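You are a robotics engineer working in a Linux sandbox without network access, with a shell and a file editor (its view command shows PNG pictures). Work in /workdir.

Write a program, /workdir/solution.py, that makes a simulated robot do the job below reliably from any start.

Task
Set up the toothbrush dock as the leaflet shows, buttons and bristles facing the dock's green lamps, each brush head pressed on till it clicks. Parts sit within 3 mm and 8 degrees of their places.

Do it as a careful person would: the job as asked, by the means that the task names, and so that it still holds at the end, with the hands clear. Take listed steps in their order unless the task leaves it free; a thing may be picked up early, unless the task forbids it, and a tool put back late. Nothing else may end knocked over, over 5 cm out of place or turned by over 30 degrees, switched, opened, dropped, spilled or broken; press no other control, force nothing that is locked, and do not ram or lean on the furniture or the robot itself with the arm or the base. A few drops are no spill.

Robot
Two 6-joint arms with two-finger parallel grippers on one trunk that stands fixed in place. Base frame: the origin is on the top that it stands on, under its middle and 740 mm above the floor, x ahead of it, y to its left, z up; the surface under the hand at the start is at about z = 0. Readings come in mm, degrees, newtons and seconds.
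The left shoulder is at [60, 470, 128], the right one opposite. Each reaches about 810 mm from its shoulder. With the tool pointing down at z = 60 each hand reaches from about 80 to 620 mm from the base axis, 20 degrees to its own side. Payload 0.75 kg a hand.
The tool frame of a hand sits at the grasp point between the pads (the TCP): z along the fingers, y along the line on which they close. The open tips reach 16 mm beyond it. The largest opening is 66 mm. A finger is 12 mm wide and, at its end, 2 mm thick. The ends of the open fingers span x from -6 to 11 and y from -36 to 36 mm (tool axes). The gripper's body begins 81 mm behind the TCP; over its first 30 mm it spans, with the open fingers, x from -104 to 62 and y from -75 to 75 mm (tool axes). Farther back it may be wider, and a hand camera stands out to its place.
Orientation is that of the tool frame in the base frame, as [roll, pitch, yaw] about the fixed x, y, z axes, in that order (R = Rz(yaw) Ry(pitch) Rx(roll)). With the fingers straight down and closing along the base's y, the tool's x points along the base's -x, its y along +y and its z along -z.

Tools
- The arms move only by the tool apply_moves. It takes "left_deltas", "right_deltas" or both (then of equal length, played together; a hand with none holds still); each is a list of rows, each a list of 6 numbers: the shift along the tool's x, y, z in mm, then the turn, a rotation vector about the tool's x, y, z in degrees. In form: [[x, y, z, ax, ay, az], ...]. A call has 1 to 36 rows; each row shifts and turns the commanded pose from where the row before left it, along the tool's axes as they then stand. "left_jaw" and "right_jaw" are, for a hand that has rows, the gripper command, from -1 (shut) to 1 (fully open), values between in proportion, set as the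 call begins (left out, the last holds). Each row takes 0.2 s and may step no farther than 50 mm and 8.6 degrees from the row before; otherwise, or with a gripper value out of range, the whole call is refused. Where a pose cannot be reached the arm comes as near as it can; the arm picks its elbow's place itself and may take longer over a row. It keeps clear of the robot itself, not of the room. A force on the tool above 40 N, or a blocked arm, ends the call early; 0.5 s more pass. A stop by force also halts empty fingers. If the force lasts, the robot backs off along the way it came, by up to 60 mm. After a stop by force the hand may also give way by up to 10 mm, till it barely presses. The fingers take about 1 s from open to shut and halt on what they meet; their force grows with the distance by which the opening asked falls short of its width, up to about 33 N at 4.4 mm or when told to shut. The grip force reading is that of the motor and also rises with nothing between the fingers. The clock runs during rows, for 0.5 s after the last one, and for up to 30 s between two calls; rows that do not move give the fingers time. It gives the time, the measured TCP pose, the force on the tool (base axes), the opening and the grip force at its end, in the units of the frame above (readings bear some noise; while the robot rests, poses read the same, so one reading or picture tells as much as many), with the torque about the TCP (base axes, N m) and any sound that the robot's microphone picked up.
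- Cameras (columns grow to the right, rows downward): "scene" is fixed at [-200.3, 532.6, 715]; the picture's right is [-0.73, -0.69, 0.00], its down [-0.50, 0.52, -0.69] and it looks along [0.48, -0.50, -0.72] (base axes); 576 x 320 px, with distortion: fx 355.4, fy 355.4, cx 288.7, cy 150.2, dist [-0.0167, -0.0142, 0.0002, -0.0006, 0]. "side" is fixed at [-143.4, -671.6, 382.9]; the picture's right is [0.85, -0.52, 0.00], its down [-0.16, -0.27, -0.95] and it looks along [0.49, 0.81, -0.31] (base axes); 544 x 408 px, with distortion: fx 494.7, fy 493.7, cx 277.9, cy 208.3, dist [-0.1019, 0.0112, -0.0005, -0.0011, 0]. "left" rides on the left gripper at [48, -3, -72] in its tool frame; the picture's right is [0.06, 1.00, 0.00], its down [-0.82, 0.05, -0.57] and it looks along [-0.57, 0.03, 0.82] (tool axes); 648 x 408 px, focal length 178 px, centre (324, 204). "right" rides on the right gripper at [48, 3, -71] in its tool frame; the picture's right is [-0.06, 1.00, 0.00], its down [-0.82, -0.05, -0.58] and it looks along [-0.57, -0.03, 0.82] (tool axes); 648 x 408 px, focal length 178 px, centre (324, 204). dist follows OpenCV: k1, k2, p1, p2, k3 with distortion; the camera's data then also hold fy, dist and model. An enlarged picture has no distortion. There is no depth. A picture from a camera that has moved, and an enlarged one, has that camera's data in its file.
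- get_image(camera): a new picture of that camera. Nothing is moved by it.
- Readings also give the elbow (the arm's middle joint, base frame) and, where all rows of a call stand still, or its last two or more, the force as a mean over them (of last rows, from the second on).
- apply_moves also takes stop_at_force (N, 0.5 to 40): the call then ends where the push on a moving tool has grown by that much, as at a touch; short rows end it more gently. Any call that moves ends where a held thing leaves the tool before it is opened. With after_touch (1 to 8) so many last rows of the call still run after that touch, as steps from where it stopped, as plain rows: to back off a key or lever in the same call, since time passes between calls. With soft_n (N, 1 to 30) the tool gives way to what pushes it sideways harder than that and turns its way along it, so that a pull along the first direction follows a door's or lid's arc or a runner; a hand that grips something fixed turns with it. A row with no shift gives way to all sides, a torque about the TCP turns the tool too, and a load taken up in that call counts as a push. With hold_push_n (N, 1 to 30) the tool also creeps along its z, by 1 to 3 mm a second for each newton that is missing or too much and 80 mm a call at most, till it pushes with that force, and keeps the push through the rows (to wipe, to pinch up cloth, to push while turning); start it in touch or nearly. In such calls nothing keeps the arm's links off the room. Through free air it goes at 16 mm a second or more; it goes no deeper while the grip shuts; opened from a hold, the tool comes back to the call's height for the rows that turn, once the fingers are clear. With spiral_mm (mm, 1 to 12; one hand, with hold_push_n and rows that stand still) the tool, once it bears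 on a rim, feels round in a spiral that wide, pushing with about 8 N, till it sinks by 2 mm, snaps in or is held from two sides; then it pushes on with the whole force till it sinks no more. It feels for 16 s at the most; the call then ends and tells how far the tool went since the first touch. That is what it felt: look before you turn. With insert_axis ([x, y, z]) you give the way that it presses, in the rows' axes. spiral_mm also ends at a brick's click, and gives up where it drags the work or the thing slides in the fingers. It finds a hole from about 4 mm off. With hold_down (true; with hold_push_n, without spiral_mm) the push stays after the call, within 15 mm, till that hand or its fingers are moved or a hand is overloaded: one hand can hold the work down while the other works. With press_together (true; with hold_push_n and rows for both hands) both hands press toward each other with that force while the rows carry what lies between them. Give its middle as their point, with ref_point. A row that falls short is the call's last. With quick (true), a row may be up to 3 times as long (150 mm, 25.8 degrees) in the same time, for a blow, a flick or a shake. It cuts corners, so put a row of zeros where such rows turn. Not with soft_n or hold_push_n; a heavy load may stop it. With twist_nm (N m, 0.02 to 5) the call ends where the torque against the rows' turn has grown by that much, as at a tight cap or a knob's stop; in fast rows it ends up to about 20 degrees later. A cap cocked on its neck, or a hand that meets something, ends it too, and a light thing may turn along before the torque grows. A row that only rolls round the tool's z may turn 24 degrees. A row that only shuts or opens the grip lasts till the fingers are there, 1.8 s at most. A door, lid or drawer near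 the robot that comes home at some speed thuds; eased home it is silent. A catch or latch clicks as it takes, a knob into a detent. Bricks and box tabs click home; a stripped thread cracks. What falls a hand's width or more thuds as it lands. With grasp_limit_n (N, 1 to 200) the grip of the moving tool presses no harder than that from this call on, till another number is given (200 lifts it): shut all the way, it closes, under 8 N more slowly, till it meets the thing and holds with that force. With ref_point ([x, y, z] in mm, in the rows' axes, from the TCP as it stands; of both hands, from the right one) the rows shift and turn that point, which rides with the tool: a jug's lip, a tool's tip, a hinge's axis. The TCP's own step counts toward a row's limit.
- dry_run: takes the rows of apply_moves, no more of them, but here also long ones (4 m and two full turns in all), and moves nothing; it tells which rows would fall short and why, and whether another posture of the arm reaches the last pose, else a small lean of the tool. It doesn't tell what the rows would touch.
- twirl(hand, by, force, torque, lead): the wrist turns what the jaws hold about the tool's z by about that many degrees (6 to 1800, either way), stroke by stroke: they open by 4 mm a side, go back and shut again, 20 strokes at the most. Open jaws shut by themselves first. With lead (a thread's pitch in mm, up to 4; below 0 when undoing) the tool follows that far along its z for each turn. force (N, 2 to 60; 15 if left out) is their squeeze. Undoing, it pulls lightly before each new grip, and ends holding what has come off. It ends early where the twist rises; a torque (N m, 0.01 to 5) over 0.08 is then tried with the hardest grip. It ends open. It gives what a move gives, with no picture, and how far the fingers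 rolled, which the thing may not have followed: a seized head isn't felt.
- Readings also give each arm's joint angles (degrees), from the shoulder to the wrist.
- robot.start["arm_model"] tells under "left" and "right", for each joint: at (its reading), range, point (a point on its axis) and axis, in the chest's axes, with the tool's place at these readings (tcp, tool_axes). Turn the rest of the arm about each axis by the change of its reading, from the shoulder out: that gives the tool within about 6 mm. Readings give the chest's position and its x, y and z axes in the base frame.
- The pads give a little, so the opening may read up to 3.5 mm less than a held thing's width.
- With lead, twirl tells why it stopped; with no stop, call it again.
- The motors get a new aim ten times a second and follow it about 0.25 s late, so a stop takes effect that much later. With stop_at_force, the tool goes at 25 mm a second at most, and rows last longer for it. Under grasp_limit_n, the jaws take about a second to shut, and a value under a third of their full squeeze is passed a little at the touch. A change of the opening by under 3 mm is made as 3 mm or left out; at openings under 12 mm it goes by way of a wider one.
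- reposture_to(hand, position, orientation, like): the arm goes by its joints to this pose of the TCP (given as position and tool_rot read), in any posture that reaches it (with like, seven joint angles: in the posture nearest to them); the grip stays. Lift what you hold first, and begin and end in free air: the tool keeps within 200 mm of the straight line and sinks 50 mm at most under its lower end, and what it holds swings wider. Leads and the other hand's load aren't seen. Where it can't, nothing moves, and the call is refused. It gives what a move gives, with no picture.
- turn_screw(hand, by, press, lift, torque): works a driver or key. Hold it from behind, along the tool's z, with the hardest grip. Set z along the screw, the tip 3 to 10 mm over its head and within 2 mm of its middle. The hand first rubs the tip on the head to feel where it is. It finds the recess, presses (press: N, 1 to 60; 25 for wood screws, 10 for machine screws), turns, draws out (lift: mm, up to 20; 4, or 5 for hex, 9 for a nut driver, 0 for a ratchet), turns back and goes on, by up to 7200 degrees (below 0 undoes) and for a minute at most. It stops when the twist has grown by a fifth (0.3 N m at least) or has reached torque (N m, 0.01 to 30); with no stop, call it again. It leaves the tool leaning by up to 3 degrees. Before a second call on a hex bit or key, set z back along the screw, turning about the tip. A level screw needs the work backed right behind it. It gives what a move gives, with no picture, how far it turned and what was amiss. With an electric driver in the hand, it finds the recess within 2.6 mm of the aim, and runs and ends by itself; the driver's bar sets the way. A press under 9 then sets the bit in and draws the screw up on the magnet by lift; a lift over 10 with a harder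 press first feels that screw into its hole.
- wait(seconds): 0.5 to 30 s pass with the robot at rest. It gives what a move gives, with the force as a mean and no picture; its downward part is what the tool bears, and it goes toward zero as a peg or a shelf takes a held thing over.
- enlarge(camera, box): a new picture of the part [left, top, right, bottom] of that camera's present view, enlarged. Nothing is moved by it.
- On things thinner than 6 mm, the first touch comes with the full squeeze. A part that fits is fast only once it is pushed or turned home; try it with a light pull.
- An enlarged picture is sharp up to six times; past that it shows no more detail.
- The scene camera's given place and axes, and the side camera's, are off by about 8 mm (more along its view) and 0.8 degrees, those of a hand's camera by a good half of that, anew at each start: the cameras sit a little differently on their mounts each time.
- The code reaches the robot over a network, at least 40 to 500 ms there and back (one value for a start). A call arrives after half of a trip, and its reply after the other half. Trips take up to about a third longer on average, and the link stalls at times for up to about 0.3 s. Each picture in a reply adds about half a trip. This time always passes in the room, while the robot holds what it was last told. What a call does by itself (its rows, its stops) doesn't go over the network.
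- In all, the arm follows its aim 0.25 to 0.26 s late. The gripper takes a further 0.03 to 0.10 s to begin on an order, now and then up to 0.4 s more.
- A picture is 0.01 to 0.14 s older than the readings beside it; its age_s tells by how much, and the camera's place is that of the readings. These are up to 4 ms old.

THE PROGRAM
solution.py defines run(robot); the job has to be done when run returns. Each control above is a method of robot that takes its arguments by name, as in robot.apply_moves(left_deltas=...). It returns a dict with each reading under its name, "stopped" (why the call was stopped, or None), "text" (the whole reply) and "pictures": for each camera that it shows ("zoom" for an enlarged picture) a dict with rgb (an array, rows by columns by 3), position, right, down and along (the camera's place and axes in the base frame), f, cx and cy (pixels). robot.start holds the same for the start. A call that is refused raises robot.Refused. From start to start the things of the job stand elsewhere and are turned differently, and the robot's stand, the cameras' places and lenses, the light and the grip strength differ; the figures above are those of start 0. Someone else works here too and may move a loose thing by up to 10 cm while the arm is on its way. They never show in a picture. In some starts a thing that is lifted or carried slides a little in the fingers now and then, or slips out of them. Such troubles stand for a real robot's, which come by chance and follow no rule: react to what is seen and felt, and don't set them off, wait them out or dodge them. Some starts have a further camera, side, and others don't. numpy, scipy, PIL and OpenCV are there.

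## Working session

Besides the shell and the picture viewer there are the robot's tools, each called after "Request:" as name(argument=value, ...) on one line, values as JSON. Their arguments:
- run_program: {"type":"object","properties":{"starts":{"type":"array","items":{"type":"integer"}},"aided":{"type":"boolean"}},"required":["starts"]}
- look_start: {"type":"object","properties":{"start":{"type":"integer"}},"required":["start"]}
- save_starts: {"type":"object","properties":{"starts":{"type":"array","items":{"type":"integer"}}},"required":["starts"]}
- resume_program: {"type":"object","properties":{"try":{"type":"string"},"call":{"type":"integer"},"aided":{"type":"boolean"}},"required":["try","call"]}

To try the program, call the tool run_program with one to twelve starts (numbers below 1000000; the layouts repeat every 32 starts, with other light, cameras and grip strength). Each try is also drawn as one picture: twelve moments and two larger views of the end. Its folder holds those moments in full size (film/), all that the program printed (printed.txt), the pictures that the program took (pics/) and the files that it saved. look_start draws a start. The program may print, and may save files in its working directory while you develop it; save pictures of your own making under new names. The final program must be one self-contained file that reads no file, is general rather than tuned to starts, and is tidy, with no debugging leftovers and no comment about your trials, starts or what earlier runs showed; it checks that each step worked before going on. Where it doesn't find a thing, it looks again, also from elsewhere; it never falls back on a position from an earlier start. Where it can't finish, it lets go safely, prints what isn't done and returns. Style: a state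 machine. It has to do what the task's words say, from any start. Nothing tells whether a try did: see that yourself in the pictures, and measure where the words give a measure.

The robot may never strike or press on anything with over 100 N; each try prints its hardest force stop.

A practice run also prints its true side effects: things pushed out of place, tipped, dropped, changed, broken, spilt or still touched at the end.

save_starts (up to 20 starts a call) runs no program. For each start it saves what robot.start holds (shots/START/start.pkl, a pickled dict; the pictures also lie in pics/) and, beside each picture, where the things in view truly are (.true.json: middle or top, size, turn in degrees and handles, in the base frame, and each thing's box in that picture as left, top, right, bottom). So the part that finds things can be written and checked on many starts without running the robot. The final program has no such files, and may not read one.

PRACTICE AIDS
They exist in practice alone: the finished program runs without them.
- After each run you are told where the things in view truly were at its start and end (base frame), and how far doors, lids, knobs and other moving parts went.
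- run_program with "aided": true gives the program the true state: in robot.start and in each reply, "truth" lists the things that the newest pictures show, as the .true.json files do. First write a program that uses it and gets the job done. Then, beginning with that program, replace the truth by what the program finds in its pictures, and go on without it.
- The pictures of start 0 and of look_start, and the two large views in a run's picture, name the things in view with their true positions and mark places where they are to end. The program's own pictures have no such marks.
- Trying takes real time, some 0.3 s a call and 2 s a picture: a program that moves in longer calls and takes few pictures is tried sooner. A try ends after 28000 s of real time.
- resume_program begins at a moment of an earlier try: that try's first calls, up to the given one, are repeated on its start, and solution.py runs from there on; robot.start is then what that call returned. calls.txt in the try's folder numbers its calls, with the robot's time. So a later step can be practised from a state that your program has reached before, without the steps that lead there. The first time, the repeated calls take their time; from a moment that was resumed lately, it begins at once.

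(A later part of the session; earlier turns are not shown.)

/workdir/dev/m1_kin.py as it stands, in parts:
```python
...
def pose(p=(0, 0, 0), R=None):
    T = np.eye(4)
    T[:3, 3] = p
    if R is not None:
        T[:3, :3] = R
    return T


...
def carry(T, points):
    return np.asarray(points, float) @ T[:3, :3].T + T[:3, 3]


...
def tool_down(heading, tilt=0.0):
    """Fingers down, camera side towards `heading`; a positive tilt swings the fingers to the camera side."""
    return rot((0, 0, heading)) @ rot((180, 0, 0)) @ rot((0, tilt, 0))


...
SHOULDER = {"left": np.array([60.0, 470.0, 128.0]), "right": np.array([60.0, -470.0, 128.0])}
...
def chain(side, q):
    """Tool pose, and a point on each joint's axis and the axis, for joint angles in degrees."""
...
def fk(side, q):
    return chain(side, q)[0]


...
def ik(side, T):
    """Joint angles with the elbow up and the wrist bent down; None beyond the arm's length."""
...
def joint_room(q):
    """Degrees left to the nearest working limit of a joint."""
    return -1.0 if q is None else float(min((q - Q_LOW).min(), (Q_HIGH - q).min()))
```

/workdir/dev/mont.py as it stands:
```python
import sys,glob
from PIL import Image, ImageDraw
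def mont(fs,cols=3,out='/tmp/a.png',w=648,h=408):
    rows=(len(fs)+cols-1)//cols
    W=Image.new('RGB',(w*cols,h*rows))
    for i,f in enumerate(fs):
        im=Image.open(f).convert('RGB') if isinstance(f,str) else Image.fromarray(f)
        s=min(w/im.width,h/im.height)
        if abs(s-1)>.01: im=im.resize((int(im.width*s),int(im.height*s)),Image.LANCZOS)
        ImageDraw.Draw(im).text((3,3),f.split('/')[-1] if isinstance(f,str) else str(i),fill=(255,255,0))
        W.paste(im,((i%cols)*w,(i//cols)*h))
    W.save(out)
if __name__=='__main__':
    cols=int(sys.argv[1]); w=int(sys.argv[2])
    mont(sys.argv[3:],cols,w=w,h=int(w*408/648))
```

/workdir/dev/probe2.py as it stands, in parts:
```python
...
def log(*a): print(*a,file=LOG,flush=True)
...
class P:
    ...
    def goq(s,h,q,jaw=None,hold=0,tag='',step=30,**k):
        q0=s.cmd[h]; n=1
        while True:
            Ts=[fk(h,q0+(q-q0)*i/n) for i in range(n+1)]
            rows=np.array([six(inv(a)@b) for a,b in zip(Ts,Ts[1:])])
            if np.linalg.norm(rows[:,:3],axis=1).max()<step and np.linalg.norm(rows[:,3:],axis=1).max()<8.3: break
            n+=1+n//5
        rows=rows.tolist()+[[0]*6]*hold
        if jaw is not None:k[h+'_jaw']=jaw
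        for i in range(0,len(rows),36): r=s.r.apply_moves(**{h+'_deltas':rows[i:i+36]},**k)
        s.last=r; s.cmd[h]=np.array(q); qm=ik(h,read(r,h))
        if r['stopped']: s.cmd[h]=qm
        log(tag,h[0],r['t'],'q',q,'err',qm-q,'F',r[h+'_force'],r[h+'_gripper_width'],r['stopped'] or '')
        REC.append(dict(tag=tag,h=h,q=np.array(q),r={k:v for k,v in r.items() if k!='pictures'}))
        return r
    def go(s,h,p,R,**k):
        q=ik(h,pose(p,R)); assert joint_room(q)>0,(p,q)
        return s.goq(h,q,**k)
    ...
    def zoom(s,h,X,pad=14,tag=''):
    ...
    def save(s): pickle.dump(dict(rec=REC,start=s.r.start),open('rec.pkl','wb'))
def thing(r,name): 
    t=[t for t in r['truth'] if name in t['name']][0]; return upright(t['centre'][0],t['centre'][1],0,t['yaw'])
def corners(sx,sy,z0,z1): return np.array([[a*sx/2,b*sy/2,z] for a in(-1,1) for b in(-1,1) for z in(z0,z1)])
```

View /tmp/b.png

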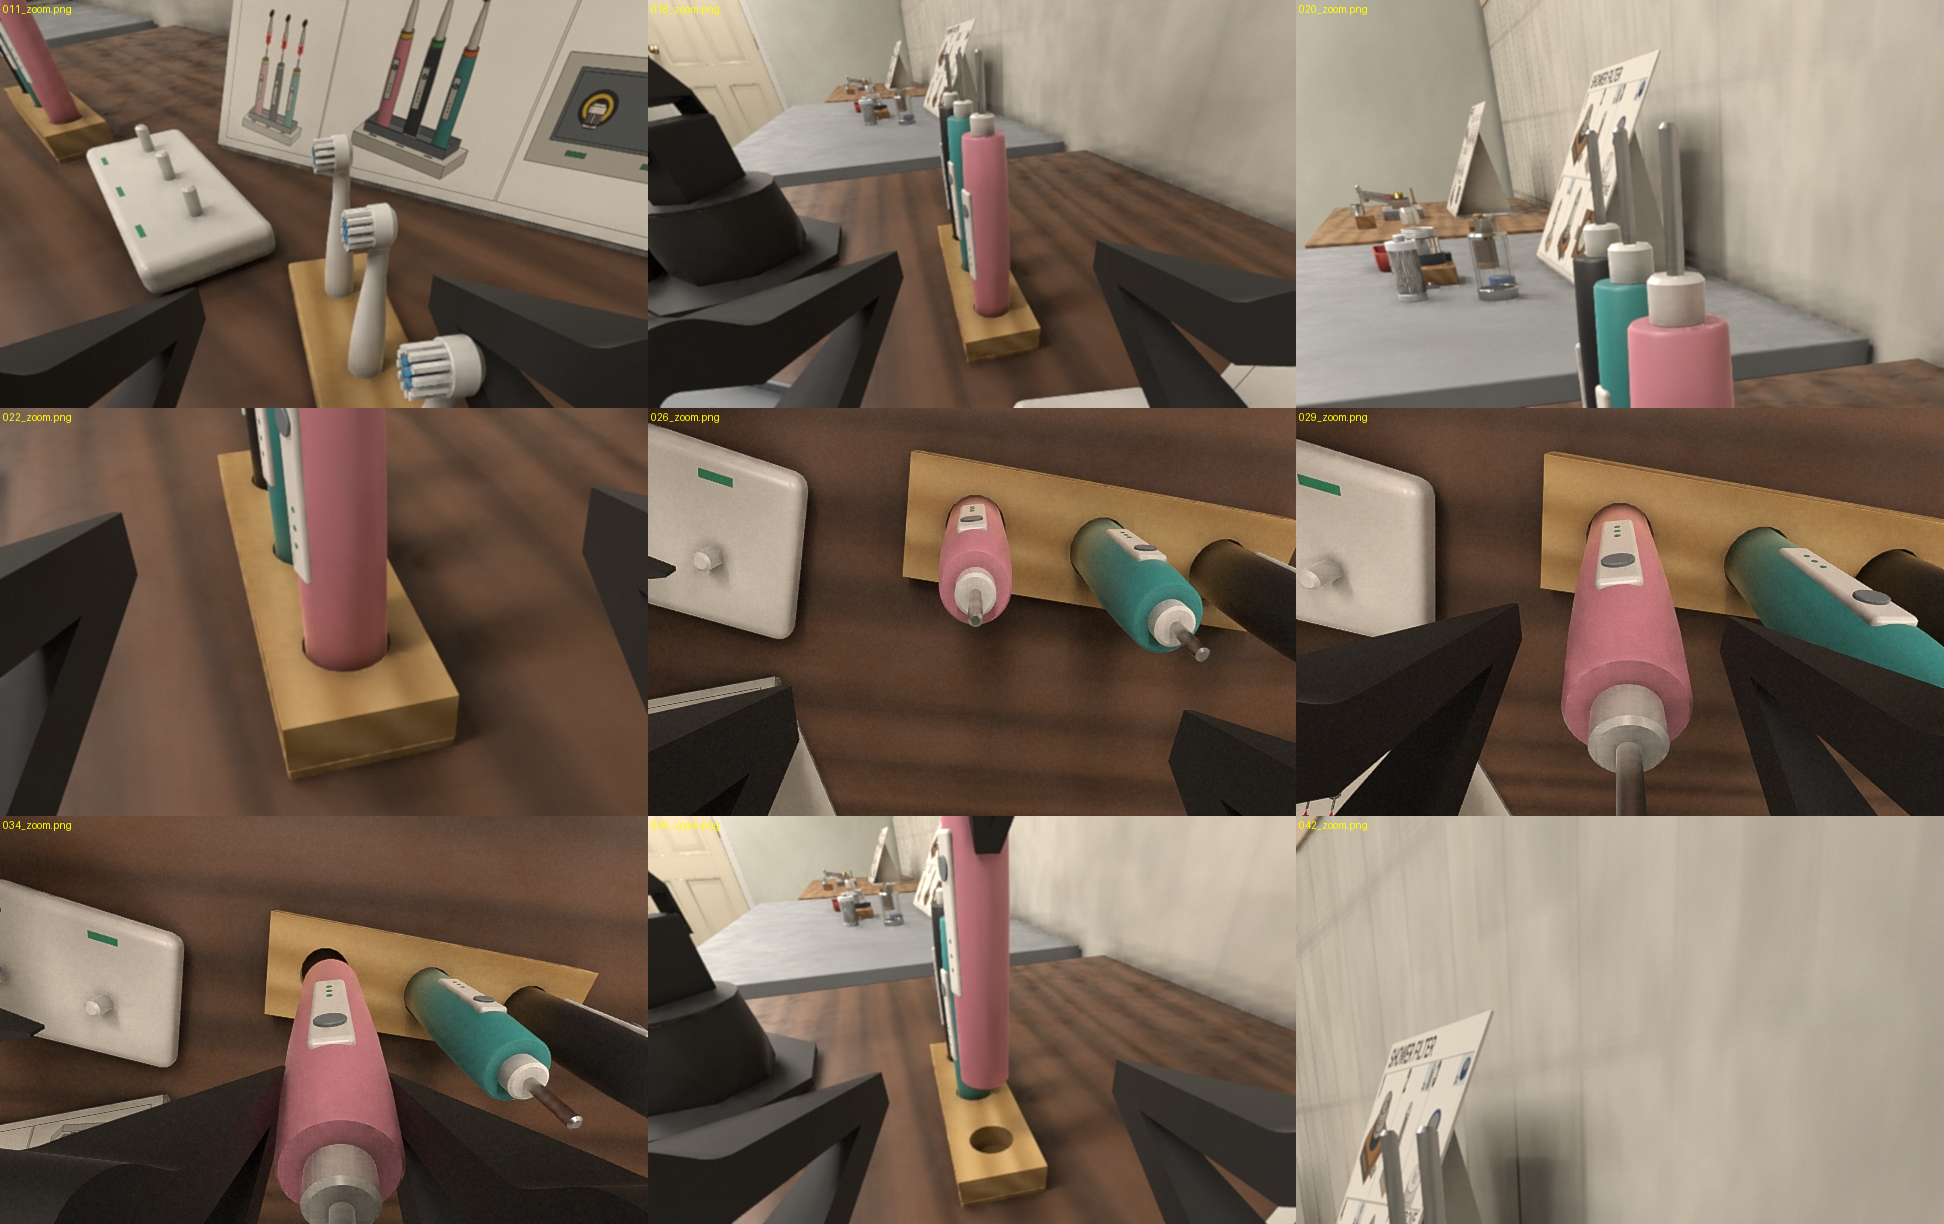

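View /tmp/a.png

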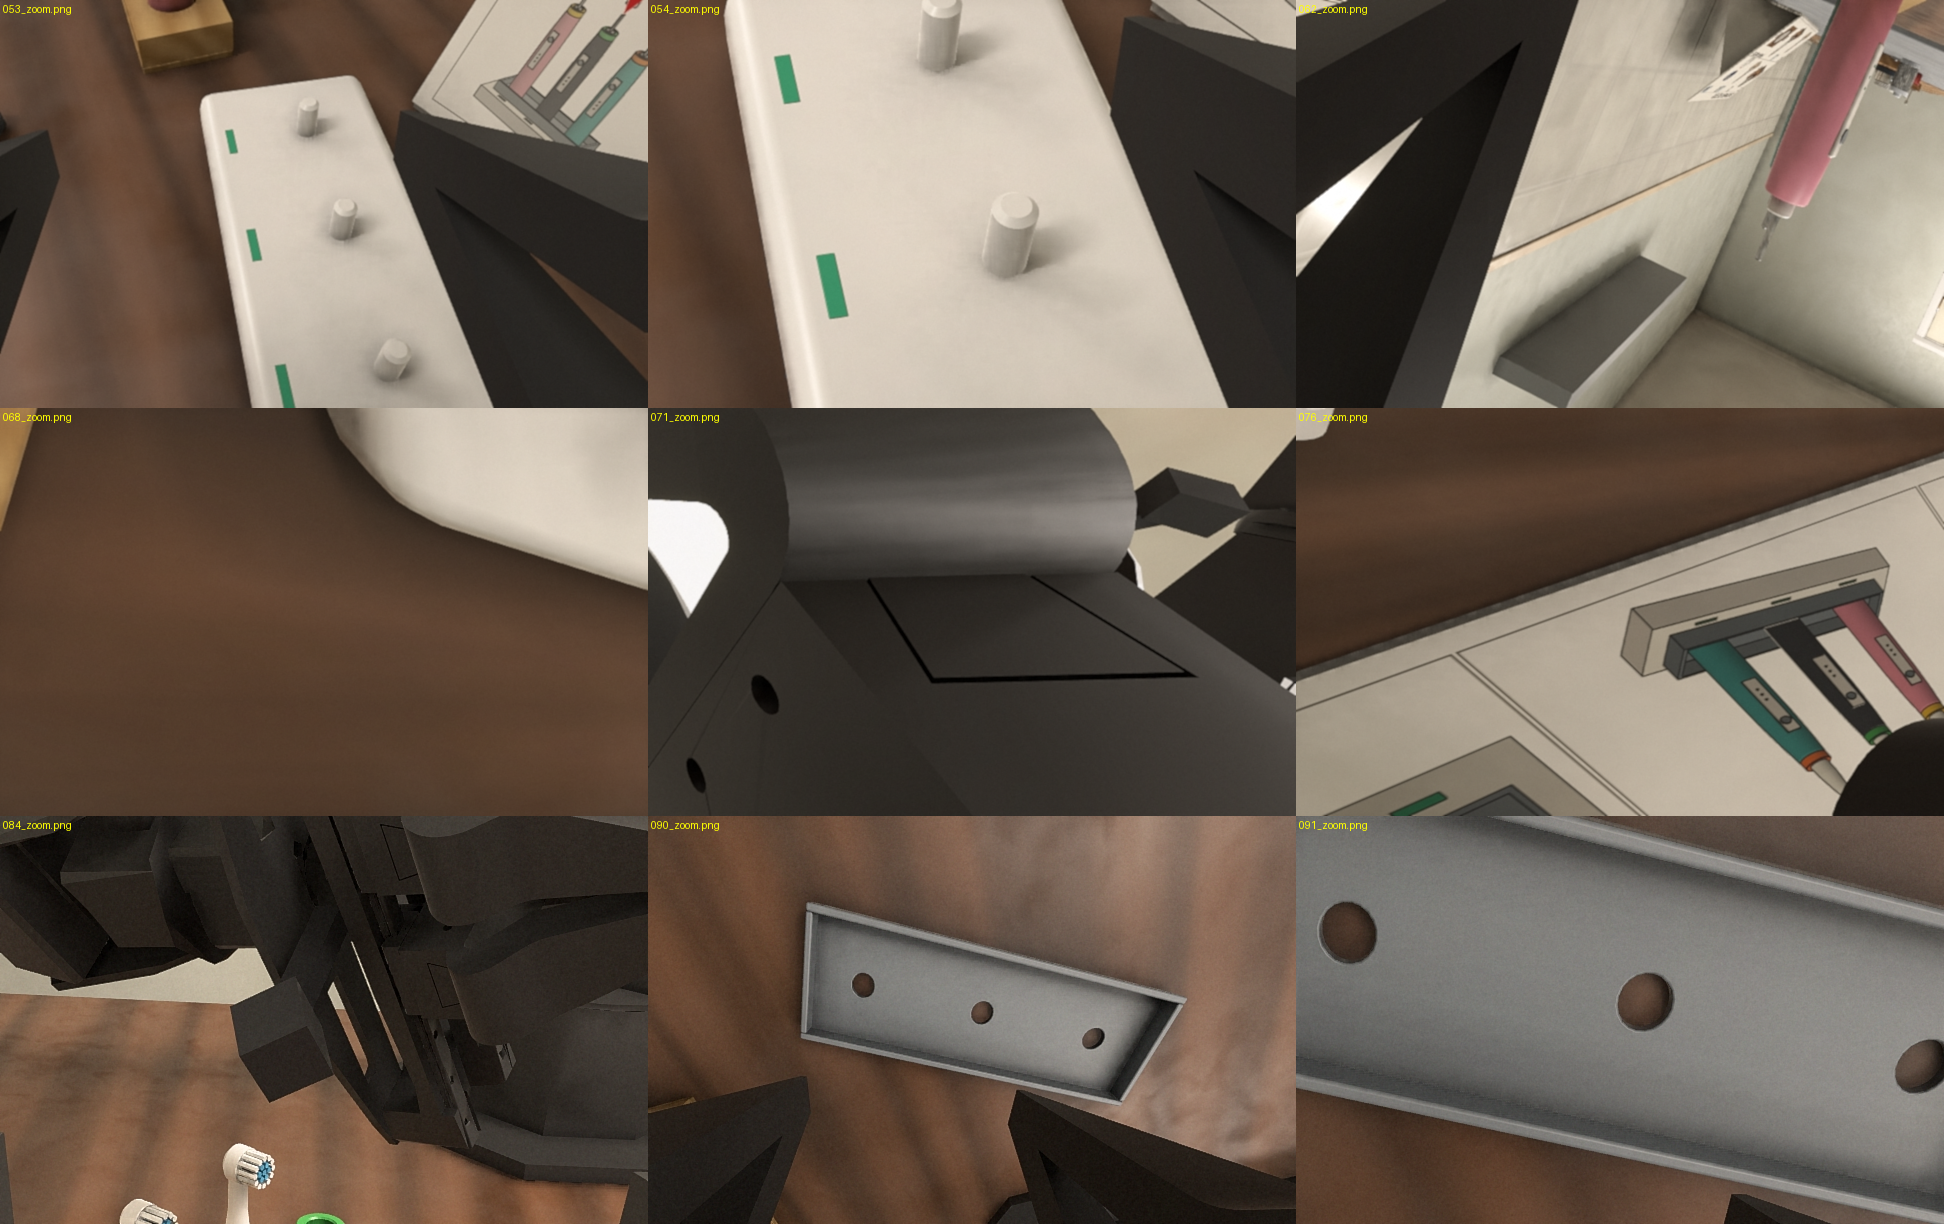

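```bash
cd /workdir/dev; cat > t7.py <<'E'
import pickle
from dbg import *
def read(r,h): return pose(r[h+'_position'],Rotation.from_euler('xyz',r[h+'_tool_rot'],degrees=True).as_matrix())
def grav(h,q):
    T,pts,ax=chain(h,q)
    ms=[(0.8,(pts[1]+pts[2])/2,2),(0.7,(pts[2]+pts[3])/2+0,3),(0.9,carry(T,(5,0,-115)),6)]
    tau=np.zeros(6)
    for m,c,n in ms: tau[:n]+=(np.cross(c-pts[:n],[0,0,-9.81*m])*ax[:n]).sum(1)/1000
    return tau
for st in (19,6):
    R=pickle.load(open(f'../runs/007_start{st}/rec.pkl','rb'))
    for h in ('left','right'):
        es=[e for e in R['rec'] if e.get('h')==h]
        Q=np.array([e['q'] for e in es]); M=np.array([ik(h,read(e['r'],h)) for e in es]); G=np.array([grav(h,q) for q in Q])
        d=np.diff(Q,axis=0); E=(M-Q)[1:]; G=G[1:]
        print(st,h)
        for j in range(6):
            ok=abs(d[:,j])>2; s=np.sign(d[ok,j]); g=G[ok,j]
            A=np.column_stack([np.ones(ok.sum()),-s,g,-s*abs(g)]); x=np.linalg.solve(A.T@A+np.diag([0,0,.01,.01]),A.T@E[ok,j])
            print('  j',j,ok.sum(),'bias,play,grav,play*g',x.round(3),'res',np.std(A@x-E[ok,j]).round(3),'g range',g.min().round(1),g.max().round(1))
E
python3 t7.py; head -c 1500 ../runs/007_start19/calls.txt; python3 - <<'E'
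import pickle
R=pickle.load(open('/workdir/runs/007_start19/rec.pkl','rb'))
print([e for e in R['rec'] if 'h' in e][5]['r']['text'])
E
```

```text
19 left
  j 0 30 bias,play,grav,play*g [ 6.   -0.68  0.    0.  ] res 2.963 g range 0.0 0.0
  j 1 32 bias,play,grav,play*g [-0.38  0.41 -0.09 -0.  ] res 1.633 g range 0.8 5.9
  j 2 29 bias,play,grav,play*g [ 1.91 -9.01  0.65  2.95] res 3.319 g range 3.2 4.0
  j 3 29 bias,play,grav,play*g [-4.64 -0.36  7.49  0.78] res 2.127 g range -0.3 0.4
  j 4 29 bias,play,grav,play*g [-0.38 -1.    5.68  8.85] res 2.009 g range -0.1 0.3
  j 5 27 bias,play,grav,play*g [-4.02  1.89 -3.68  2.19] res 2.408 g range -0.0 0.0
19 right
  j 0 31 bias,play,grav,play*g [-6.13 -1.55  0.    0.  ] res 8.445 g range 0.0 0.0
  j 1 30 bias,play,grav,play*g [-4.83  3.07  0.42 -0.22] res 3.721 g range 0.7 8.2
  j 2 32 bias,play,grav,play*g [-36.01 -37.36  11.51  11.17] res 6.662 g range 3.3 4.0
  j 3 27 bias,play,grav,play*g [ 6.16 -0.37  2.85 -2.55] res 7.424 g range -0.4 0.3
  j 4 30 bias,play,grav,play*g [-0.21 -0.84 -4.89  7.51] res 2.444 g range -0.0 0.4
  j 5 24 bias,play,grav,play*g [-4.03 -1.14  3.72  1.47] res 4.331 g range -0.0 0.0
6 left
  j 0 28 bias,play,grav,play*g [13.18 -3.34  0.    0.  ] res 11.407 g range 0.0 0.0
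  j 1 29 bias,play,grav,play*g [-8.1   1.14 -1.77 -0.67] res 8.512 g range 1.6 7.1
  j 2 30 bias,play,grav,play*g [ 49.27  67.2   -6.81 -17.31] res 15.078 g range 3.3 4.0
  j 3 27 bias,play,grav,play*g [-4.14  0.45 -4.93  4.15] res 3.142 g range -0.3 0.4
  j 4 32 bias,play,grav,play*g [-8.96  2.41 -7.95 -9.27] res 7.443 g range -0.0 0.4
  j 5 27 bias,play,grav,play*g [  5.94  10.95  38.01 -19.67] res 10.04 g range -0.0 0.0
6 right
  j 0 29 bias,play,grav,play*g [-12.98   0.81   0.     0.  ] res 5.125 g range 0.0 0.0
  j 1 30 bias,play,grav,play*g [ 3.76 -1.14 -0.6   0.38] res 0.979 g range 1.2 6.6
  j 2 32 bias,play,grav,play*g [-7.46 20.39  3.51 -4.86] res 3.477 g range 3.3 3.9
  j 3 30 bias,play,grav,play*g [ 6.21  1.73 10.7  -2.1 ] res 1.835 g range -0.4 0.4
  j 4 30 bias,play,grav,play*g [ 2.29  0.05 10.93  1.28] res 2.711 g range -0.0 0.4
  j 5 28 bias,play,grav,play*g [-0.89  0.17 -7.48  2.11] res 1.334 g range -0.0 0.0
1 1.5 s apply_moves
2 3.1 s apply_moves
3 6.7 s apply_moves
4 10.3 s apply_moves
5 12.5 s apply_moves
6 12.8 s get_image
7 13.2 s enlarge
8 16.0 s apply_moves
9 16.3 s get_image
10 16.7 s enlarge
11 19.4 s apply_moves
12 19.7 s get_image
13 20.2 s enlarge
14 22.5 s apply_moves
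15 26.4 s apply_moves
16 26.7 s enlarge
17 29.6 s apply_moves
18 29.9 s enlarge
19 31.9 s apply_moves
20 32.2 s enlarge
21 35.7 s apply_moves
22 36.1 s enlarge
23 38.3 s apply_moves
24 38.5 s enlarge
25 40.7 s apply_moves
26 41.0 s enlarge
27 43.6 s apply_moves
28 43.9 s enlarge
29 45.4 s apply_moves
30 45.7 s enlarge
31 48.6 s apply_moves
32 48.9 s enlarge
33 51.4 s apply_moves
34 51.7 s enlarge
35 54.2 s apply_moves
36 54.5 s enlarge
37 57.1 s apply_moves
38 57.4 s enlarge
39 59.3 s apply_moves
40 59.6 s enlarge
41 62.6 s apply_moves
42 62.9 s enlarge
43 65.8 s apply_moves
44 66.1 s enlarge
45 68.7 s apply_moves
46 69.0 s enlarge
47 71.1 s apply_moves
48 71.4 s enlarge
49 73.5 s apply_moves
50 73.8 s enlarge
51 76.8 s apply_moves
52 77.1 s enlarge
53 79.2 s apply_moves
54 79.5 s enlarge
55 81.1 s apply_moves
56 81.4 s enlarge
57 83.4 s apply_moves
58 83.7 s enlarge
59 85.8 s apply_moves
60 86.2 s enlarge
61 88.7 s apply_moves
62 89.0 s enlarge
63 90.8 s apply_moves
64 91.1 s enlarge
65 93.2 s apply_moves
66 93.5 s enlarge
67 96.4 s apply_moves
68 96.7 s enlarge
69 99.3 s apply_moves
70 99.6 s enlarge
71 101.3 s apply_moves
72 101.7 s enlarge
73 104.2 s apply_moves
74 104.5 s enlarge
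75 111.9 s apply_mt: 16.0
left_position: [249.1, 447.5, 319.6]
left_tool_rot: [179.2, 0.0, -179.9]
left_force: [1.3, -0.3, 1.4]
left_mean force: [1.31, -0.21, 1.48]
left_moment: [0.03, 0.1, 0.0]
left_gripper_width: 33.0
left_grip_force: 0.1
left_joint angles: [7.6, -28.7, 0.0, 99.3, -0.8, 109.6, 7.4]
left_elbow: [-31.0, 482.0, 420.2]
right_position: [247.0, -452.1, 318.9]
right_tool_rot: [179.5, -0.1, 179.7]
right_force: [1.4, 0.2, 1.6]
right_mean force: [1.23, 0.08, 1.26]
right_moment: [-0.04, 0.06, 0.0]
right_gripper_width: 66.1
right_grip_force: 0.0
right_joint angles: [4.9, -29.2, 0.0, 99.8, 0.6, 109.5, 5.3]
right_elbow: [-34.0, -478.0, 419.1]
left joints allow a turn about the tool's z of: [180.0, -160.0]
chest position: [0.0, -0.1, 128.1]
chest axes: [[1.0, 0.0, 0.0], [0.0, 1.0, 0.0], [0.0, 0.0, 1.0]]
```

```bash
cd /workdir; cut -c1-150 runs/007_start19/log.txt | sed -n 1,48p; python3 - <<'E'
import pickle
R=pickle.load(open('/workdir/runs/007_start19/rec.pkl','rb'))
for i,e in enumerate([e for e in R['rec'] if 'h' in e]):
    ls=[l for l in e['r']['text'].split('\n') if not l.startswith(('left_','right_','t:','chest'))]
    if any('allow' not in l for l in ls): print(i,ls)
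E
```

```text
 l 1.5 q [ 43.13   4.87  66.11   0.09 110.58  42.95] err [-0.13 -0.33  0.63  0.08 -0.37 -0.01] F [-1.3, -2.0, -1.8] 66.1 
 r 3.1 q [ 51.65  21.32  42.18  -0.03 117.5   51.43] err [-0.    0.18 -0.76 -0.02  0.44 -0.01] F [-3.2, -2.8, -2.0] 66.1 
 l 6.7 q [ -6.01 -28.7   99.23   0.   109.46  -6.01] err [-1.51  0.24 -0.16  0.83  0.12 -1.34] F [1.0, 0.4, 1.3] 66.1 
 r 10.3 q [  6.01 -28.7   99.23   0.   109.46   6.01] err [-1.08 -0.51  0.34  0.53  0.12 -0.61] F [1.2, 0.3, 1.8] 66.1 
 l 12.5 q [ -6.01 -28.7   99.23   0.   109.46  -6.01] err [-1.64  0.22 -0.02  0.92  0.12 -1.44] F [-0.1, 0.7, 0.9] 66.1 
 l 16.0 q [ -6.01 -28.7   99.23   0.   109.46  -6.01] err [-1.61 -0.07  0.13  0.84  0.04 -1.43] F [1.3, -0.3, 1.4] 33.0 
 l 19.4 q [ -6.01 -28.7   99.23   0.   109.46  -6.01] err [-1.58 -0.1   0.2   0.84  0.01 -1.4 ] F [0.3, -0.2, 0.4] 0.0 
 l 22.5 q [ -6.01 -28.7   99.23   0.   109.46  -6.01] err [-1.63 -0.11  0.22  0.95  0.01 -1.41] F [0.0, 0.0, -0.1] 66.1 
 l 26.4 q [ -27.95    1.21   71.54  -30.79  112.73 -123.78] err [-0.22  0.28  0.25  1.08  0.06 -0.25] F [-2.5, 1.8, -1.6] 66.1 
 l 29.6 q [ -71.    -29.29  102.98   -1.18   94.5  -105.11] err [-0.51  0.83  0.55  0.88 -0.04 -0.63] F [0.2, -1.7, 0.9] 66.1 
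 l 31.9 q [-37.98 -14.51  90.27 -23.04 111.32 -91.61] err [-0.4  -0.15  0.61  1.13  0.11 -0.42] F [-2.0, 0.3, -1.7] 66.1 
 l 35.7 q [-82.53 -25.98 104.81  26.74  87.41 -48.31] err [ 6.12  2.82 -2.24 -6.66  4.06 -6.6 ] F [0.1, -2.2, 2.2] 66.1 
 l 38.3 q [-76.82   2.93  58.91  23.76 117.45 -29.57] err [ 9.53  1.77 -0.26 -8.17  2.55 -5.75] F [-0.4, 1.7, -1.5] 66.1 
 l 40.7 q [-50.09   7.95  56.1  -14.1  108.65 -22.43] err [ 8.75 -2.3   8.8  -5.46 -2.62 -4.85] F [-0.6, 0.5, 0.0] 66.1 
 l 43.6 q [-48.07 -30.49  99.35  -2.18  92.93 -22.15] err [ 4.36 -0.34  1.95 -3.74  3.47 -9.55] F [1.0, -0.9, 2.1] 66.1 
 l 45.4 q [-34.3  -22.63  88.31  -8.54 103.42 -18.17] err [ 6.62 -2.35  6.35 -3.92  1.59 -7.29] F [-1.2, -0.3, -1.6] 66.1 
 l 48.6 q [-65.1  -13.55 108.35  -3.97  58.81 -17.66] err [ 4.23 -0.18  2.05 -3.74  0.78 -8.42] F [0.8, -0.8, 2.1] 66.1 
 l 51.4 q [-72.47  -5.84  70.9   22.82 109.77 -15.09] err [ 9.06  1.04  0.97 -7.73  2.63 -5.54] F [-1.5, 2.6, -3.0] 66.1 
 l 54.2 q [-56.69   1.72  88.12   1.91  80.84  -9.96] err [ 6.7  -0.8   5.17 -5.62 -0.1  -5.13] F [0.5, 0.1, 1.0] 66.1 
 l 57.1 q [-60.25 -19.28  84.32  -2.69  92.74  -7.48] err [ 7.47  1.06  2.33 -4.27  1.49 -7.11] F [0.4, 0.0, -1.7] 66.1 
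 l 59.3 q [-62.21 -39.98 104.85  10.41  86.4   -3.11] err [  1.82   0.92   0.14  -2.24   4.53 -11.62] F [1.3, 0.1, 2.6] 66.1 
 l 62.6 q [-56.07  -7.16 101.19   0.38  61.67   3.66] err [ 5.55 -1.1   4.52 -3.82  0.74 -6.33] F [0.6, -0.1, 1.0] 66.1 
 l 65.8 q [-47.3  -38.2  103.71 -20.95  89.74   6.03] err [  2.69  -0.56   2.47  -1.3   -0.39 -11.52] F [0.5, -0.3, -1.0] 66.1 
 l 68.7 q [-42.39 -19.95  89.26   7.97  88.     9.88] err [ 7.07 -1.89  5.94 -3.75  2.94 -6.25] F [-0.8, 0.3, -2.6] 66.1 
 l 71.1 q [-38.26  -5.91  73.81 -23.24 104.64  14.81] err [ 8.57 -2.71  9.09 -4.32 -1.67 -4.7 ] F [-1.7, 0.6, -3.1] 66.1 
 l 73.5 q [-17.96 -20.77  98.88 -15.79  83.82  16.49] err [ 7.64 -3.19  7.89 -1.39  2.18 -5.43] F [2.2, 0.3, 0.8] 66.1 
 l 76.8 q [-50.67  -2.12  72.37 -16.29  94.79  35.74] err [ 8.19 -1.63  7.2  -4.57 -1.8  -5.7 ] F [-2.0, 0.8, -2.6] 66.1 
 l 79.2 q [-52.71 -28.18 103.91 -25.88  89.35  38.69] err [ 5.26 -0.44  3.11 -3.84 -1.37 -8.04] F [1.6, -1.1, 1.7] 66.1 
 l 81.1 q [-52.53 -19.37  85.92 -18.91 100.41  49.75] err [ 6.97 -0.91  4.49 -5.12 -0.7  -7.33] F [-0.3, 1.7, -2.3] 66.1 
 l 83.4 q [-33.44  -7.99  82.81 -31.16 100.9   54.22] err [ 7.9  -3.75  9.7  -3.97 -2.14 -4.34] F [0.2, -0.4, 0.3] 66.1 
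 l 85.8 q [-49.55  14.38  52.45 -19.66 113.15  58.35] err [ 8.84 -3.35 11.72 -5.98 -4.3  -4.22] F [-4.0, 2.0, -2.6] 66.1 
 l 88.7 q [-46.44 -15.84  82.16 -25.49 115.96  65.12] err [ 7.64 -0.47  4.71 -6.09 -1.46 -6.66] F [0.7, -1.5, 1.4] 66.1 
 l 90.8 q [-38.93 -12.49  82.02 -23.85 104.71  74.43] err [ 7.95 -2.19  6.74 -4.78 -0.75 -5.49] F [-0.2, -0.4, 1.3] 66.1 
 l 93.2 q [-68.3   -9.13  83.48  -4.05 108.4   83.87] err [ 7.82  0.25  2.25 -7.88  0.03 -6.85] F [-0.7, 1.9, -1.0] 66.1 
 l 96.4 q [-75.33  -3.27  82.31   8.42  94.07 148.6 ] err [ 7.75  1.24  0.45 -7.    1.88 -5.77] F [-1.0, 3.6, -1.5] 66.1 
 l 99.3 q [-47.04  -7.16  77.05  -1.22 109.37 149.95] err [ 7.5  -0.56  5.97 -5.89 -0.03 -6.17] F [1.4, -1.2, 0.1] 66.1 
 l 101.3 q [-38.14   3.06  72.78 -15.65 106.44 156.32] err [ 7.98 -2.99 10.27 -4.86 -2.21 -4.24] F [0.3, -0.5, 1.7] 66.1 
 l 104.2 q [-70.29 -22.77  95.59  23.77  93.04 158.15] err [ 6.72  1.51  0.43 -6.28  4.03 -6.41] F [1.0, -0.9, 2.0] 66.1 
 l 111.9 q [ -6.01 -28.7   99.23   0.   109.46  -6.01] err [ 7.51 -3.8   6.76 -1.55  4.91 -4.73] F [1.1, -0.8, 1.2] 66.1 
 r 114.1 q [  6.01 -28.7   99.23   0.   109.46   6.01] err [-1.22 -0.86  0.74  0.73 -0.04 -0.78] F [-0.1, 0.5, 0.3] 66.1 
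 r 117.5 q [  6.01 -28.7   99.23   0.   109.46   6.01] err [-1.23 -0.85  0.77  0.73 -0.08 -0.78] F [0.5, -0.2, 1.6] 33.0 
 r 121.0 q [  6.01 -28.7   99.23   0.   109.46   6.01] err [-1.36 -0.91  0.81  0.84 -0.07 -1.18] F [0.2, 0.3, -0.4] 0.0 
 r 124.1 q [  6.01 -28.7   99.23   0.   109.46   6.01] err [-1.36 -0.86  0.78  0.84 -0.09 -1.19] F [0.7, -0.4, 1.0] 65.5 
 r 130.4 q [  23.89   -5.18   69.55    9.58  115.81 -161.47] err [-0.91 -0.41  0.25  0.44  0.21 -0.26] F [-1.5, -0.9, -2.4] 65.5 
 r 133.7 q [  57.13    7.65   64.15    9.7    99.62 -140.65] err [ 0.33 -0.75  0.84 -0.09  0.13  0.35] F [-1.2, -2.6, -2.3] 65.5 
 r 136.5 q [  41.63  -16.19   88.15   11.72  106.82 -132.16] err [-0.3   0.21 -0.29 -0.03 -0.04 -0.56] F [0.3, 1.0, 0.7] 65.5 
 r 139.3 q [  62.99   -0.9    73.14    6.04   97.07 -114.97] err [ 0.19 -0.18 -0.36 -0.05  0.93 -0.  ] F [-1.5, -2.7, -1.8] 65.5 
 r 142.6 q [ 39.13   4.15  62.18  24.97 113.55 -75.15] err [-0.32 -0.42  0.39  0.06 -0.01 -0.34] F [-2.1, -2.6, -2.7] 65.5 
11 ["left hand out of reach, approached as far as the arm can: row 13 (row 13: the arm would meet the robot's body; short by 6.0 mm and 7.0 degrees)", "left joints allow a turn about the tool's z of: [230.0, -120.0]"]
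63 ["right hand out of reach, approached as far as the arm can: row 5 (row 5: the arm would meet the robot's body; short by 10.0 mm and 5.0 degrees)", "right joints allow a turn about the tool's z of: [90.0, -250.0]"]
```

```bash
cd /workdir/dev; sed -i "s/if r\['stopped'\]: s.cmd\[h\]=qm/if r['stopped'] or 'out of reach' in r['text']: s.cmd[h]=qm; log('RESYNC')/" probe2.py; cat > e4.py <<'E'
def run(robot):
    p=P(robot)
    for h in('left','right'):
        T=read(p.last,h); p.go(h,[*T[:2,3],300],T[:3,:3])
    p.go('left',[200,400,300],tool_down(180))
    def look(h,X,head,tilt,dist,box,tag,ang=22):
        R=tool_down(head,tilt); d=R@np.array([-np.sin(np.radians(ang)),0,np.cos(np.radians(ang))])
        cam=np.array(X)-d*dist; pos=cam-R@[48,0,-72]
        q=ik(h,pose(pos,R))
        if joint_room(q)<0: log('skip',tag,head,tilt,q); return
        T=fk(h,p.cmd[h]); p.go(h,[*T[:2,3],max(T[2,3],190)],T[:3,:3]) if T[2,3]<180 and joint_room(ik(h,pose([*T[:2,3],190],T[:3,:3])))>0 else None
        qq=ik(h,pose([*pos[:2],max(pos[2],190)],R))
        if joint_room(qq)>0: p.goq(h,qq)
        p.goq(h,q,hold=1); p.zoom(h,box,pad=10,tag=tag)
    ring=np.array([212,-292,4]); B=ring+corners(30,30,-4,6)
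    for head,tilt,dist in((-130,0,130),(180,0,120),(90,0,150),(50,30,130),(50,45,140),(10,45,140)):
        look('right',ring,head,tilt,dist,B,'ring',ang=15)
    hd=np.array([255,-199,50]); B=hd+corners(25,25,-40,40)
    for head,tilt,dist in((60,45,190),(55,65,200),(20,50,190),(100,50,190),(150,0,190),(-120,0,190),(180,20,190),(-170,-15,190)):
        look('right',hd,head,tilt,dist,B,'head',ang=15)
    p.go('right',[250,-300,250],tool_down(180))
    tr=thing(robot.start,'tray'); B=carry(tr,corners(172,56,0,16))
    for head,tilt,dist in((-123,0,180),(57,0,160),(-90,35,200),(-33,0,200),(147,0,170)):
        look('left',tr[:3,3]+[0,0,8],head,tilt,dist,B,'tray',ang=10)
    for h,pos in(('left',[220,130,230]),('right',[330,-100,200])):
        p.go(h,pos,tool_down(180)); q=p.cmd[h].copy()
        for k in [.2]*6+[-.2]*12+[.1]*12:
            q=q+k; p.goq(h,q,tag='step')
        q=q+2; p.goq(h,q,tag='big')
        for w in(.5,1,2,4,8):
            r=robot.wait(seconds=w); log('wait',r['t'],ik(h,read(r,h))-q)
        q=q-2; p.goq(h,q,tag='big')
        for w in(.5,1,2,4,8):
            r=robot.wait(seconds=w); log('wait',r['t'],ik(h,read(r,h))-q)
        p.go(h,[200,np.sign(SHOULDER[h][1])*350,300],tool_down(180))
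    p.save()
E
cat m1_kin.py probe2.py e4.py > ../solution.py
```

```text
(no output)
```

Request:
run_program(starts=[0], aided=true)

```text
start 0: the program crashed; ended at 1 s after 1 calls; force stops 0; side effects: none; picture: runs/008_start0/film.png
truly, at the start (base frame, mm): toothbrush dock middle [295.0, 64.0, 21.0], turned -103.0 degrees; drip tray middle [89.0, 240.0, 8.0], turned 147.0 degrees; pink toothbrush handle middle [293.0, 256.0, 93.0], turned -81.0 degrees; yellow name ring middle [64.0, -146.0, 5.0], turned 52.0 degrees; black toothbrush handle middle [305.0, 386.0, 93.0], turned -117.0 degrees; green name ring middle [212.0, -292.0, 5.0], turned 86.0 degrees; teal toothbrush handle middle [299.0, 321.0, 93.0], turned -87.0 degrees; orange name ring middle [105.0, -25.0, 5.0], turned -150.0 degrees; brush head middle [309.0, -103.0, 50.0], turned -120.0 degrees; brush head middle [282.0, -151.0, 50.0], turned -120.0 degrees; brush head middle [255.0, -199.0, 50.0], turned -120.0 degrees; leaflet middle [530.0, -45.0, 133.0], turned -76.0 degrees; peg board middle [284.0, -152.0, 14.0], turned -120.0 degrees; handle block middle [299.0, 321.0, 12.0], turned -95.0 degrees
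truly, at the end (base frame, mm): toothbrush dock middle [295.0, 64.0, 21.0], turned -103.0 degrees; drip tray middle [89.0, 240.0, 8.0], turned 147.0 degrees; pink toothbrush handle middle [293.0, 256.0, 93.0], turned -81.0 degrees; yellow name ring middle [64.0, -146.0, 5.0], turned 52.0 degrees; black toothbrush handle middle [305.0, 386.0, 93.0], turned -117.0 degrees; green name ring middle [212.0, -292.0, 5.0], turned 86.0 degrees; teal toothbrush handle middle [299.0, 321.0, 93.0], turned -87.0 degrees; orange name ring middle [105.0, -25.0, 5.0], turned -150.0 degrees; brush head middle [309.0, -103.0, 50.0], turned -120.0 degrees; brush head middle [282.0, -151.0, 50.0], turned -120.0 degrees; brush head middle [255.0, -199.0, 50.0], turned -120.0 degrees; leaflet middle [530.0, -45.0, 133.0], turned -76.0 degrees; peg board middle [284.0, -152.0, 14.0], turned -120.0 degrees; handle block middle [299.0, 321.0, 12.0], turned -95.0 degrees
Traceback (most recent call last):
  File "solution.py", line 183, in run
    T=read(p.last,h); p.go(h,[*T[:2,3],300],T[:3,:3])
                      ~~~~^^^^^^^^^^^^^^^^^^^^^^^^^^^
  File "solution.py", line 158, in go
    q=ik(h,pose(p,R)); assert joint_room(q)>0,(p,q)
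                              ^^^^^^^^^^^^^^^
AssertionError: ([np.float64(350.1), np.float64(-45.2), 300], None)
```

```bash
cd /workdir/dev; python3 - <<'E'
s=open('e4.py').read()
s=s.replace("""    for h in('left','right'):
        T=read(p.last,h); p.go(h,[*T[:2,3],300],T[:3,:3])
""","""    p.go('left',[350,360,300],tool_down(180)); p.go('right',[280,-150,260],tool_down(180))
""")
open('e4.py','w').write(s)
E
cat m1_kin.py probe2.py e4.py > ../solution.py
```

```text
(no output)
```

Request:
run_program(starts=[0], aided=true)

```text
start 0: the program ran to its end; ended at 261 s after 155 calls; force stops 0; side effects: none; picture: runs/009_start0/film.png
truly, at the start (base frame, mm): toothbrush dock middle [295.0, 64.0, 21.0], turned -103.0 degrees; drip tray middle [89.0, 240.0, 8.0], turned 147.0 degrees; pink toothbrush handle middle [293.0, 256.0, 93.0], turned -81.0 degrees; yellow name ring middle [64.0, -146.0, 5.0], turned 52.0 degrees; black toothbrush handle middle [305.0, 386.0, 93.0], turned -117.0 degrees; green name ring middle [212.0, -292.0, 5.0], turned 86.0 degrees; teal toothbrush handle middle [299.0, 321.0, 93.0], turned -87.0 degrees; orange name ring middle [105.0, -25.0, 5.0], turned -150.0 degrees; brush head middle [309.0, -103.0, 50.0], turned -120.0 degrees; brush head middle [282.0, -151.0, 50.0], turned -120.0 degrees; brush head middle [255.0, -199.0, 50.0], turned -120.0 degrees; leaflet middle [530.0, -45.0, 133.0], turned -76.0 degrees; peg board middle [284.0, -152.0, 14.0], turned -120.0 degrees; handle block middle [299.0, 321.0, 12.0], turned -95.0 degrees
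truly, at the end (base frame, mm): toothbrush dock middle [295.0, 64.0, 21.0], turned -103.0 degrees; drip tray middle [89.0, 240.0, 8.0], turned 147.0 degrees; pink toothbrush handle middle [293.0, 256.0, 93.0], turned -81.0 degrees; yellow name ring middle [64.0, -146.0, 5.0], turned 52.0 degrees; black toothbrush handle middle [305.0, 386.0, 93.0], turned -117.0 degrees; green name ring middle [212.0, -292.0, 5.0], turned 86.0 degrees; teal toothbrush handle middle [299.0, 321.0, 93.0], turned -87.0 degrees; orange name ring middle [105.0, -25.0, 5.0], turned -150.0 degrees; brush head middle [309.0, -103.0, 50.0], turned -120.0 degrees; brush head middle [282.0, -151.0, 50.0], turned -120.0 degrees; brush head middle [255.0, -199.0, 50.0], turned -120.0 degrees; handle block middle [299.0, 321.0, 12.0], turned -95.0 degrees; peg board middle [284.0, -152.0, 14.0], turned -120.0 degrees
```

```bash
cd /workdir; grep -E "skip|RESYNC" runs/009_start0/log.txt | cut -c1-120; python3 - <<'E'
import sys; sys.path.insert(0,'dev')
import pickle
from dbg import *
def read(r,h): return pose(r[h+'_position'],Rotation.from_euler('xyz',r[h+'_tool_rot'],degrees=True).as_matrix())
R=pickle.load(open('runs/009_start0/rec.pkl','rb'))
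mont([e['pic']['rgb'] for e in R['rec'] if 'pic' in e],4,w=486,h=306)
es=[e for e in R['rec'] if 'h' in e]
for h in('left','right'):
    i=[k for k,e in enumerate(es) if e['tag']=='step' and e['h']==h]
    q0=es[i[0]-1]['q']
    print(h,q0)
    for k in [i[0]-1]+i: print(round((es[k]['q']-q0)[0],1),ik(h,read(es[k]['r'],h))-q0)
E
grep -E "wait|big" runs/009_start0/log.txt | sed 's/q \[.*\] err//' | cut -c1-70
```

```text
skip ring 50 30 [ 48.78 -39.21 166.54   1.58  22.68 177.48]
skip ring 50 45 [ 47.09 -53.28 178.61  12.02   9.92 166.09]
RESYNC
RESYNC
skip head 55 65 [ 49.5  -53.38 176.91 149.26   9.79  28.04]
RESYNC
RESYNC
RESYNC
RESYNC
RESYNC
RESYNC
RESYNC
RESYNC
RESYNC
RESYNC
RESYNC
RESYNC
left [-64.8    3.12  85.85   0.    91.03 -64.8 ]
0.0 [-0.2  -0.09  0.07 -0.4   0.1   0.29]
0.2 [-0.03  0.12 -0.02 -0.32  0.16  0.26]
0.4 [ 0.19  0.53 -0.01  0.07  0.78  0.5 ]
0.6 [ 0.44  0.57 -0.01  0.21  0.79  0.65]
0.8 [0.53 0.67 0.06 0.52 0.79 0.74]
1.0 [0.68 0.99 0.02 0.65 1.23 0.9 ]
1.2 [0.88 1.19 0.28 0.96 1.63 1.01]
1.0 [1.03 1.21 0.32 0.66 1.6  1.16]
0.8 [0.77 1.21 0.28 0.6  1.34 0.9 ]
0.6 [0.48 1.27 0.24 0.59 1.32 0.61]
0.4 [0.35 1.24 0.23 0.36 1.13 0.48]
0.2 [0.1  1.21 0.27 0.18 0.75 0.31]
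0.0 [-0.17  1.18 -0.08  0.09  0.73  0.14]
-0.2 [-0.14  1.23 -0.58 -0.43  0.78  0.16]
-0.4 [-0.51  1.15 -0.89 -0.38  0.58 -0.12]
-0.6 [-0.52  0.54 -0.86 -0.71 -0.01 -0.14]
-0.8 [-0.96  0.43 -0.9  -0.78 -0.06 -0.98]
-1.0 [-0.99  0.32 -1.47 -1.25 -0.15 -0.93]
-1.2 [-1.24 -0.01 -1.41 -1.26 -0.43 -1.18]
-1.1 [-1.21 -0.14 -1.47 -1.28 -0.78 -1.14]
-1.0 [-1.21 -0.16 -1.47 -1.28 -0.75 -1.15]
-0.9 [-1.   -0.14 -1.45 -1.34 -0.66 -1.04]
-0.8 [-0.96 -0.18 -1.44 -1.17 -0.48 -1.  ]
-0.7 [-0.94 -0.12 -1.51 -1.14 -0.17 -0.98]
-0.6 [-0.88 -0.09 -1.52 -1.1  -0.08 -0.92]
-0.5 [-0.67 -0.18 -1.43 -1.12 -0.07 -0.21]
-0.4 [-0.66 -0.14 -1.32 -0.58 -0.03 -0.27]
-0.3 [-0.66 -0.23 -1.07 -0.55  0.11 -0.27]
-0.2 [-0.52 -0.18 -1.04 -0.51  0.14 -0.14]
-0.1 [-0.38 -0.09 -1.08 -0.56  0.22  0.  ]
-0.0 [-0.3  -0.03 -0.97 -0.21  0.33  0.09]
right [53.88 19.92 68.18  0.   91.9  53.88]
0.0 [-0.07 -0.39 -0.85  0.56  1.16 -0.03]
0.2 [ 0.17 -0.09 -1.02  0.5   1.11  0.3 ]
0.4 [ 0.17  0.06 -1.2   0.8   1.22  0.41]
0.6 [ 0.55  0.22 -0.64  0.92  1.19  0.79]
0.8 [ 0.65  0.4  -0.63  1.11  1.26  1.  ]
1.0 [ 0.9   0.74 -0.59  1.15  1.87  1.23]
1.2 [ 1.01  0.85 -0.45  1.5   2.    1.16]
1.0 [ 1.03  0.84 -0.24  1.44  1.88  1.16]
0.8 [ 1.01  0.81 -0.18  1.36  1.79  1.04]
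0.6 [ 0.76  0.84 -0.29  1.13  1.84  0.79]
0.4 [ 0.44  0.82 -0.49  1.1   1.56  0.47]
0.2 [ 0.35  0.75 -0.96  0.78  1.52  0.29]
0.0 [ 0.12  0.79 -1.19  0.53  1.03  0.04]
-0.2 [-0.11  0.76 -1.16  0.48  0.76 -0.19]
-0.4 [-0.16  0.7  -1.36  0.08  0.72 -0.36]
-0.6 [-0.54  0.72 -1.88  0.06  0.58 -0.44]
-0.8 [-0.68  0.43 -1.89 -0.22  0.42 -0.69]
-1.0 [-1.08  0.25 -1.84 -0.19  0.19 -1.  ]
-1.2 [-1.04  0.   -2.06 -0.59 -0.15 -0.99]
-1.1 [-1.04 -0.09 -2.16 -0.63 -0.23 -1.  ]
-1.0 [-1.05 -0.07 -2.22 -0.49 -0.21 -1.01]
-0.9 [-1.06 -0.15 -2.11 -0.41 -0.18 -1.01]
-0.8 [-1.07 -0.16 -2.11 -0.33 -0.11 -0.92]
-0.7 [-0.95 -0.15 -1.94 -0.24 -0.09 -0.79]
-0.6 [-0.91 -0.18 -1.87 -0.06  0.13 -0.62]
-0.5 [-0.79 -0.19 -1.73 -0.05  0.15 -0.51]
-0.4 [-0.73 -0.23 -1.68  0.09  0.11 -0.44]
-0.3 [-0.43 -0.25 -1.57  0.08  0.51 -0.03]
-0.2 [-0.3  -0.22 -1.52  0.1   0.57  0.1 ]
-0.1 [-0.27 -0.18 -1.37  0.29  0.64 -0.16]
0.0 [-0.3  -0.16 -1.39  0.37  0.71 -0.19]
big l 143.2  [-0.2  -0.16 -0.89 -0.66  0.09 -0.14] F [0.6, -0.4, 1.7] 
wait 144.4 [-0.23 -0.11 -0.85 -0.48  0.13 -0.17]
wait 146.1 [-0.21 -0.06 -0.83 -0.53  0.2  -0.14]
wait 148.9 [-0.27  0.03 -0.85 -0.44  0.31 -0.2 ]
wait 153.6 [-0.21  0.04 -0.75 -0.48  0.33 -0.13]
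wait 162.3 [-0.17  0.1  -0.6  -0.47  0.34 -0.09]
big l 163.5  [-0.03  1.29 -0.14 -0.08  0.77  0.39] F [-0.1, -0.1, -0.8
wait 164.7 [-0.03  1.27 -0.21 -0.34  0.77  0.37]
wait 166.4 [-0.06  1.22 -0.24 -0.3   0.72  0.35]
wait 169.2 [ 0.02  1.18 -0.37 -0.38  0.7   0.43]
wait 173.9 [-0.01  1.03 -0.38 -0.38  0.63  0.39]
wait 182.6 [-0.05  0.92 -0.6  -0.33  0.61  0.35]
big r 217.7  [-0.06 -0.68 -1.37  0.12  0.4  -0.17] F [-0.1, -0.2, 0.8]
wait 219.0 [-0.09 -0.68 -1.29  0.2   0.37 -0.2 ]
wait 220.7 [-0.05 -0.63 -1.25  0.15  0.37 -0.17]
wait 223.4 [-0.06 -0.59 -1.25  0.17  0.47 -0.18]
wait 228.2 [-0.04 -0.56 -1.09  0.2   0.42 -0.17]
wait 236.9 [-0.04 -0.48 -1.01  0.25  0.53 -0.18]
big r 238.1  [-0.05  1.08 -0.68  0.76  1.27 -0.04] F [0.1, 0.9, -0.5] 
wait 239.3 [-0.08  1.01 -0.81  0.72  1.19 -0.06]
wait 241.1 [-0.07  0.93 -0.86  0.7   1.18 -0.04]
wait 243.8 [-0.06  0.9  -0.98  0.67  1.18 -0.03]
wait 248.6 [-0.05  0.77 -1.02  0.63  1.08 -0.03]
wait 257.4 [-0.08  0.58 -1.08  0.65  0.97 -0.05]
```

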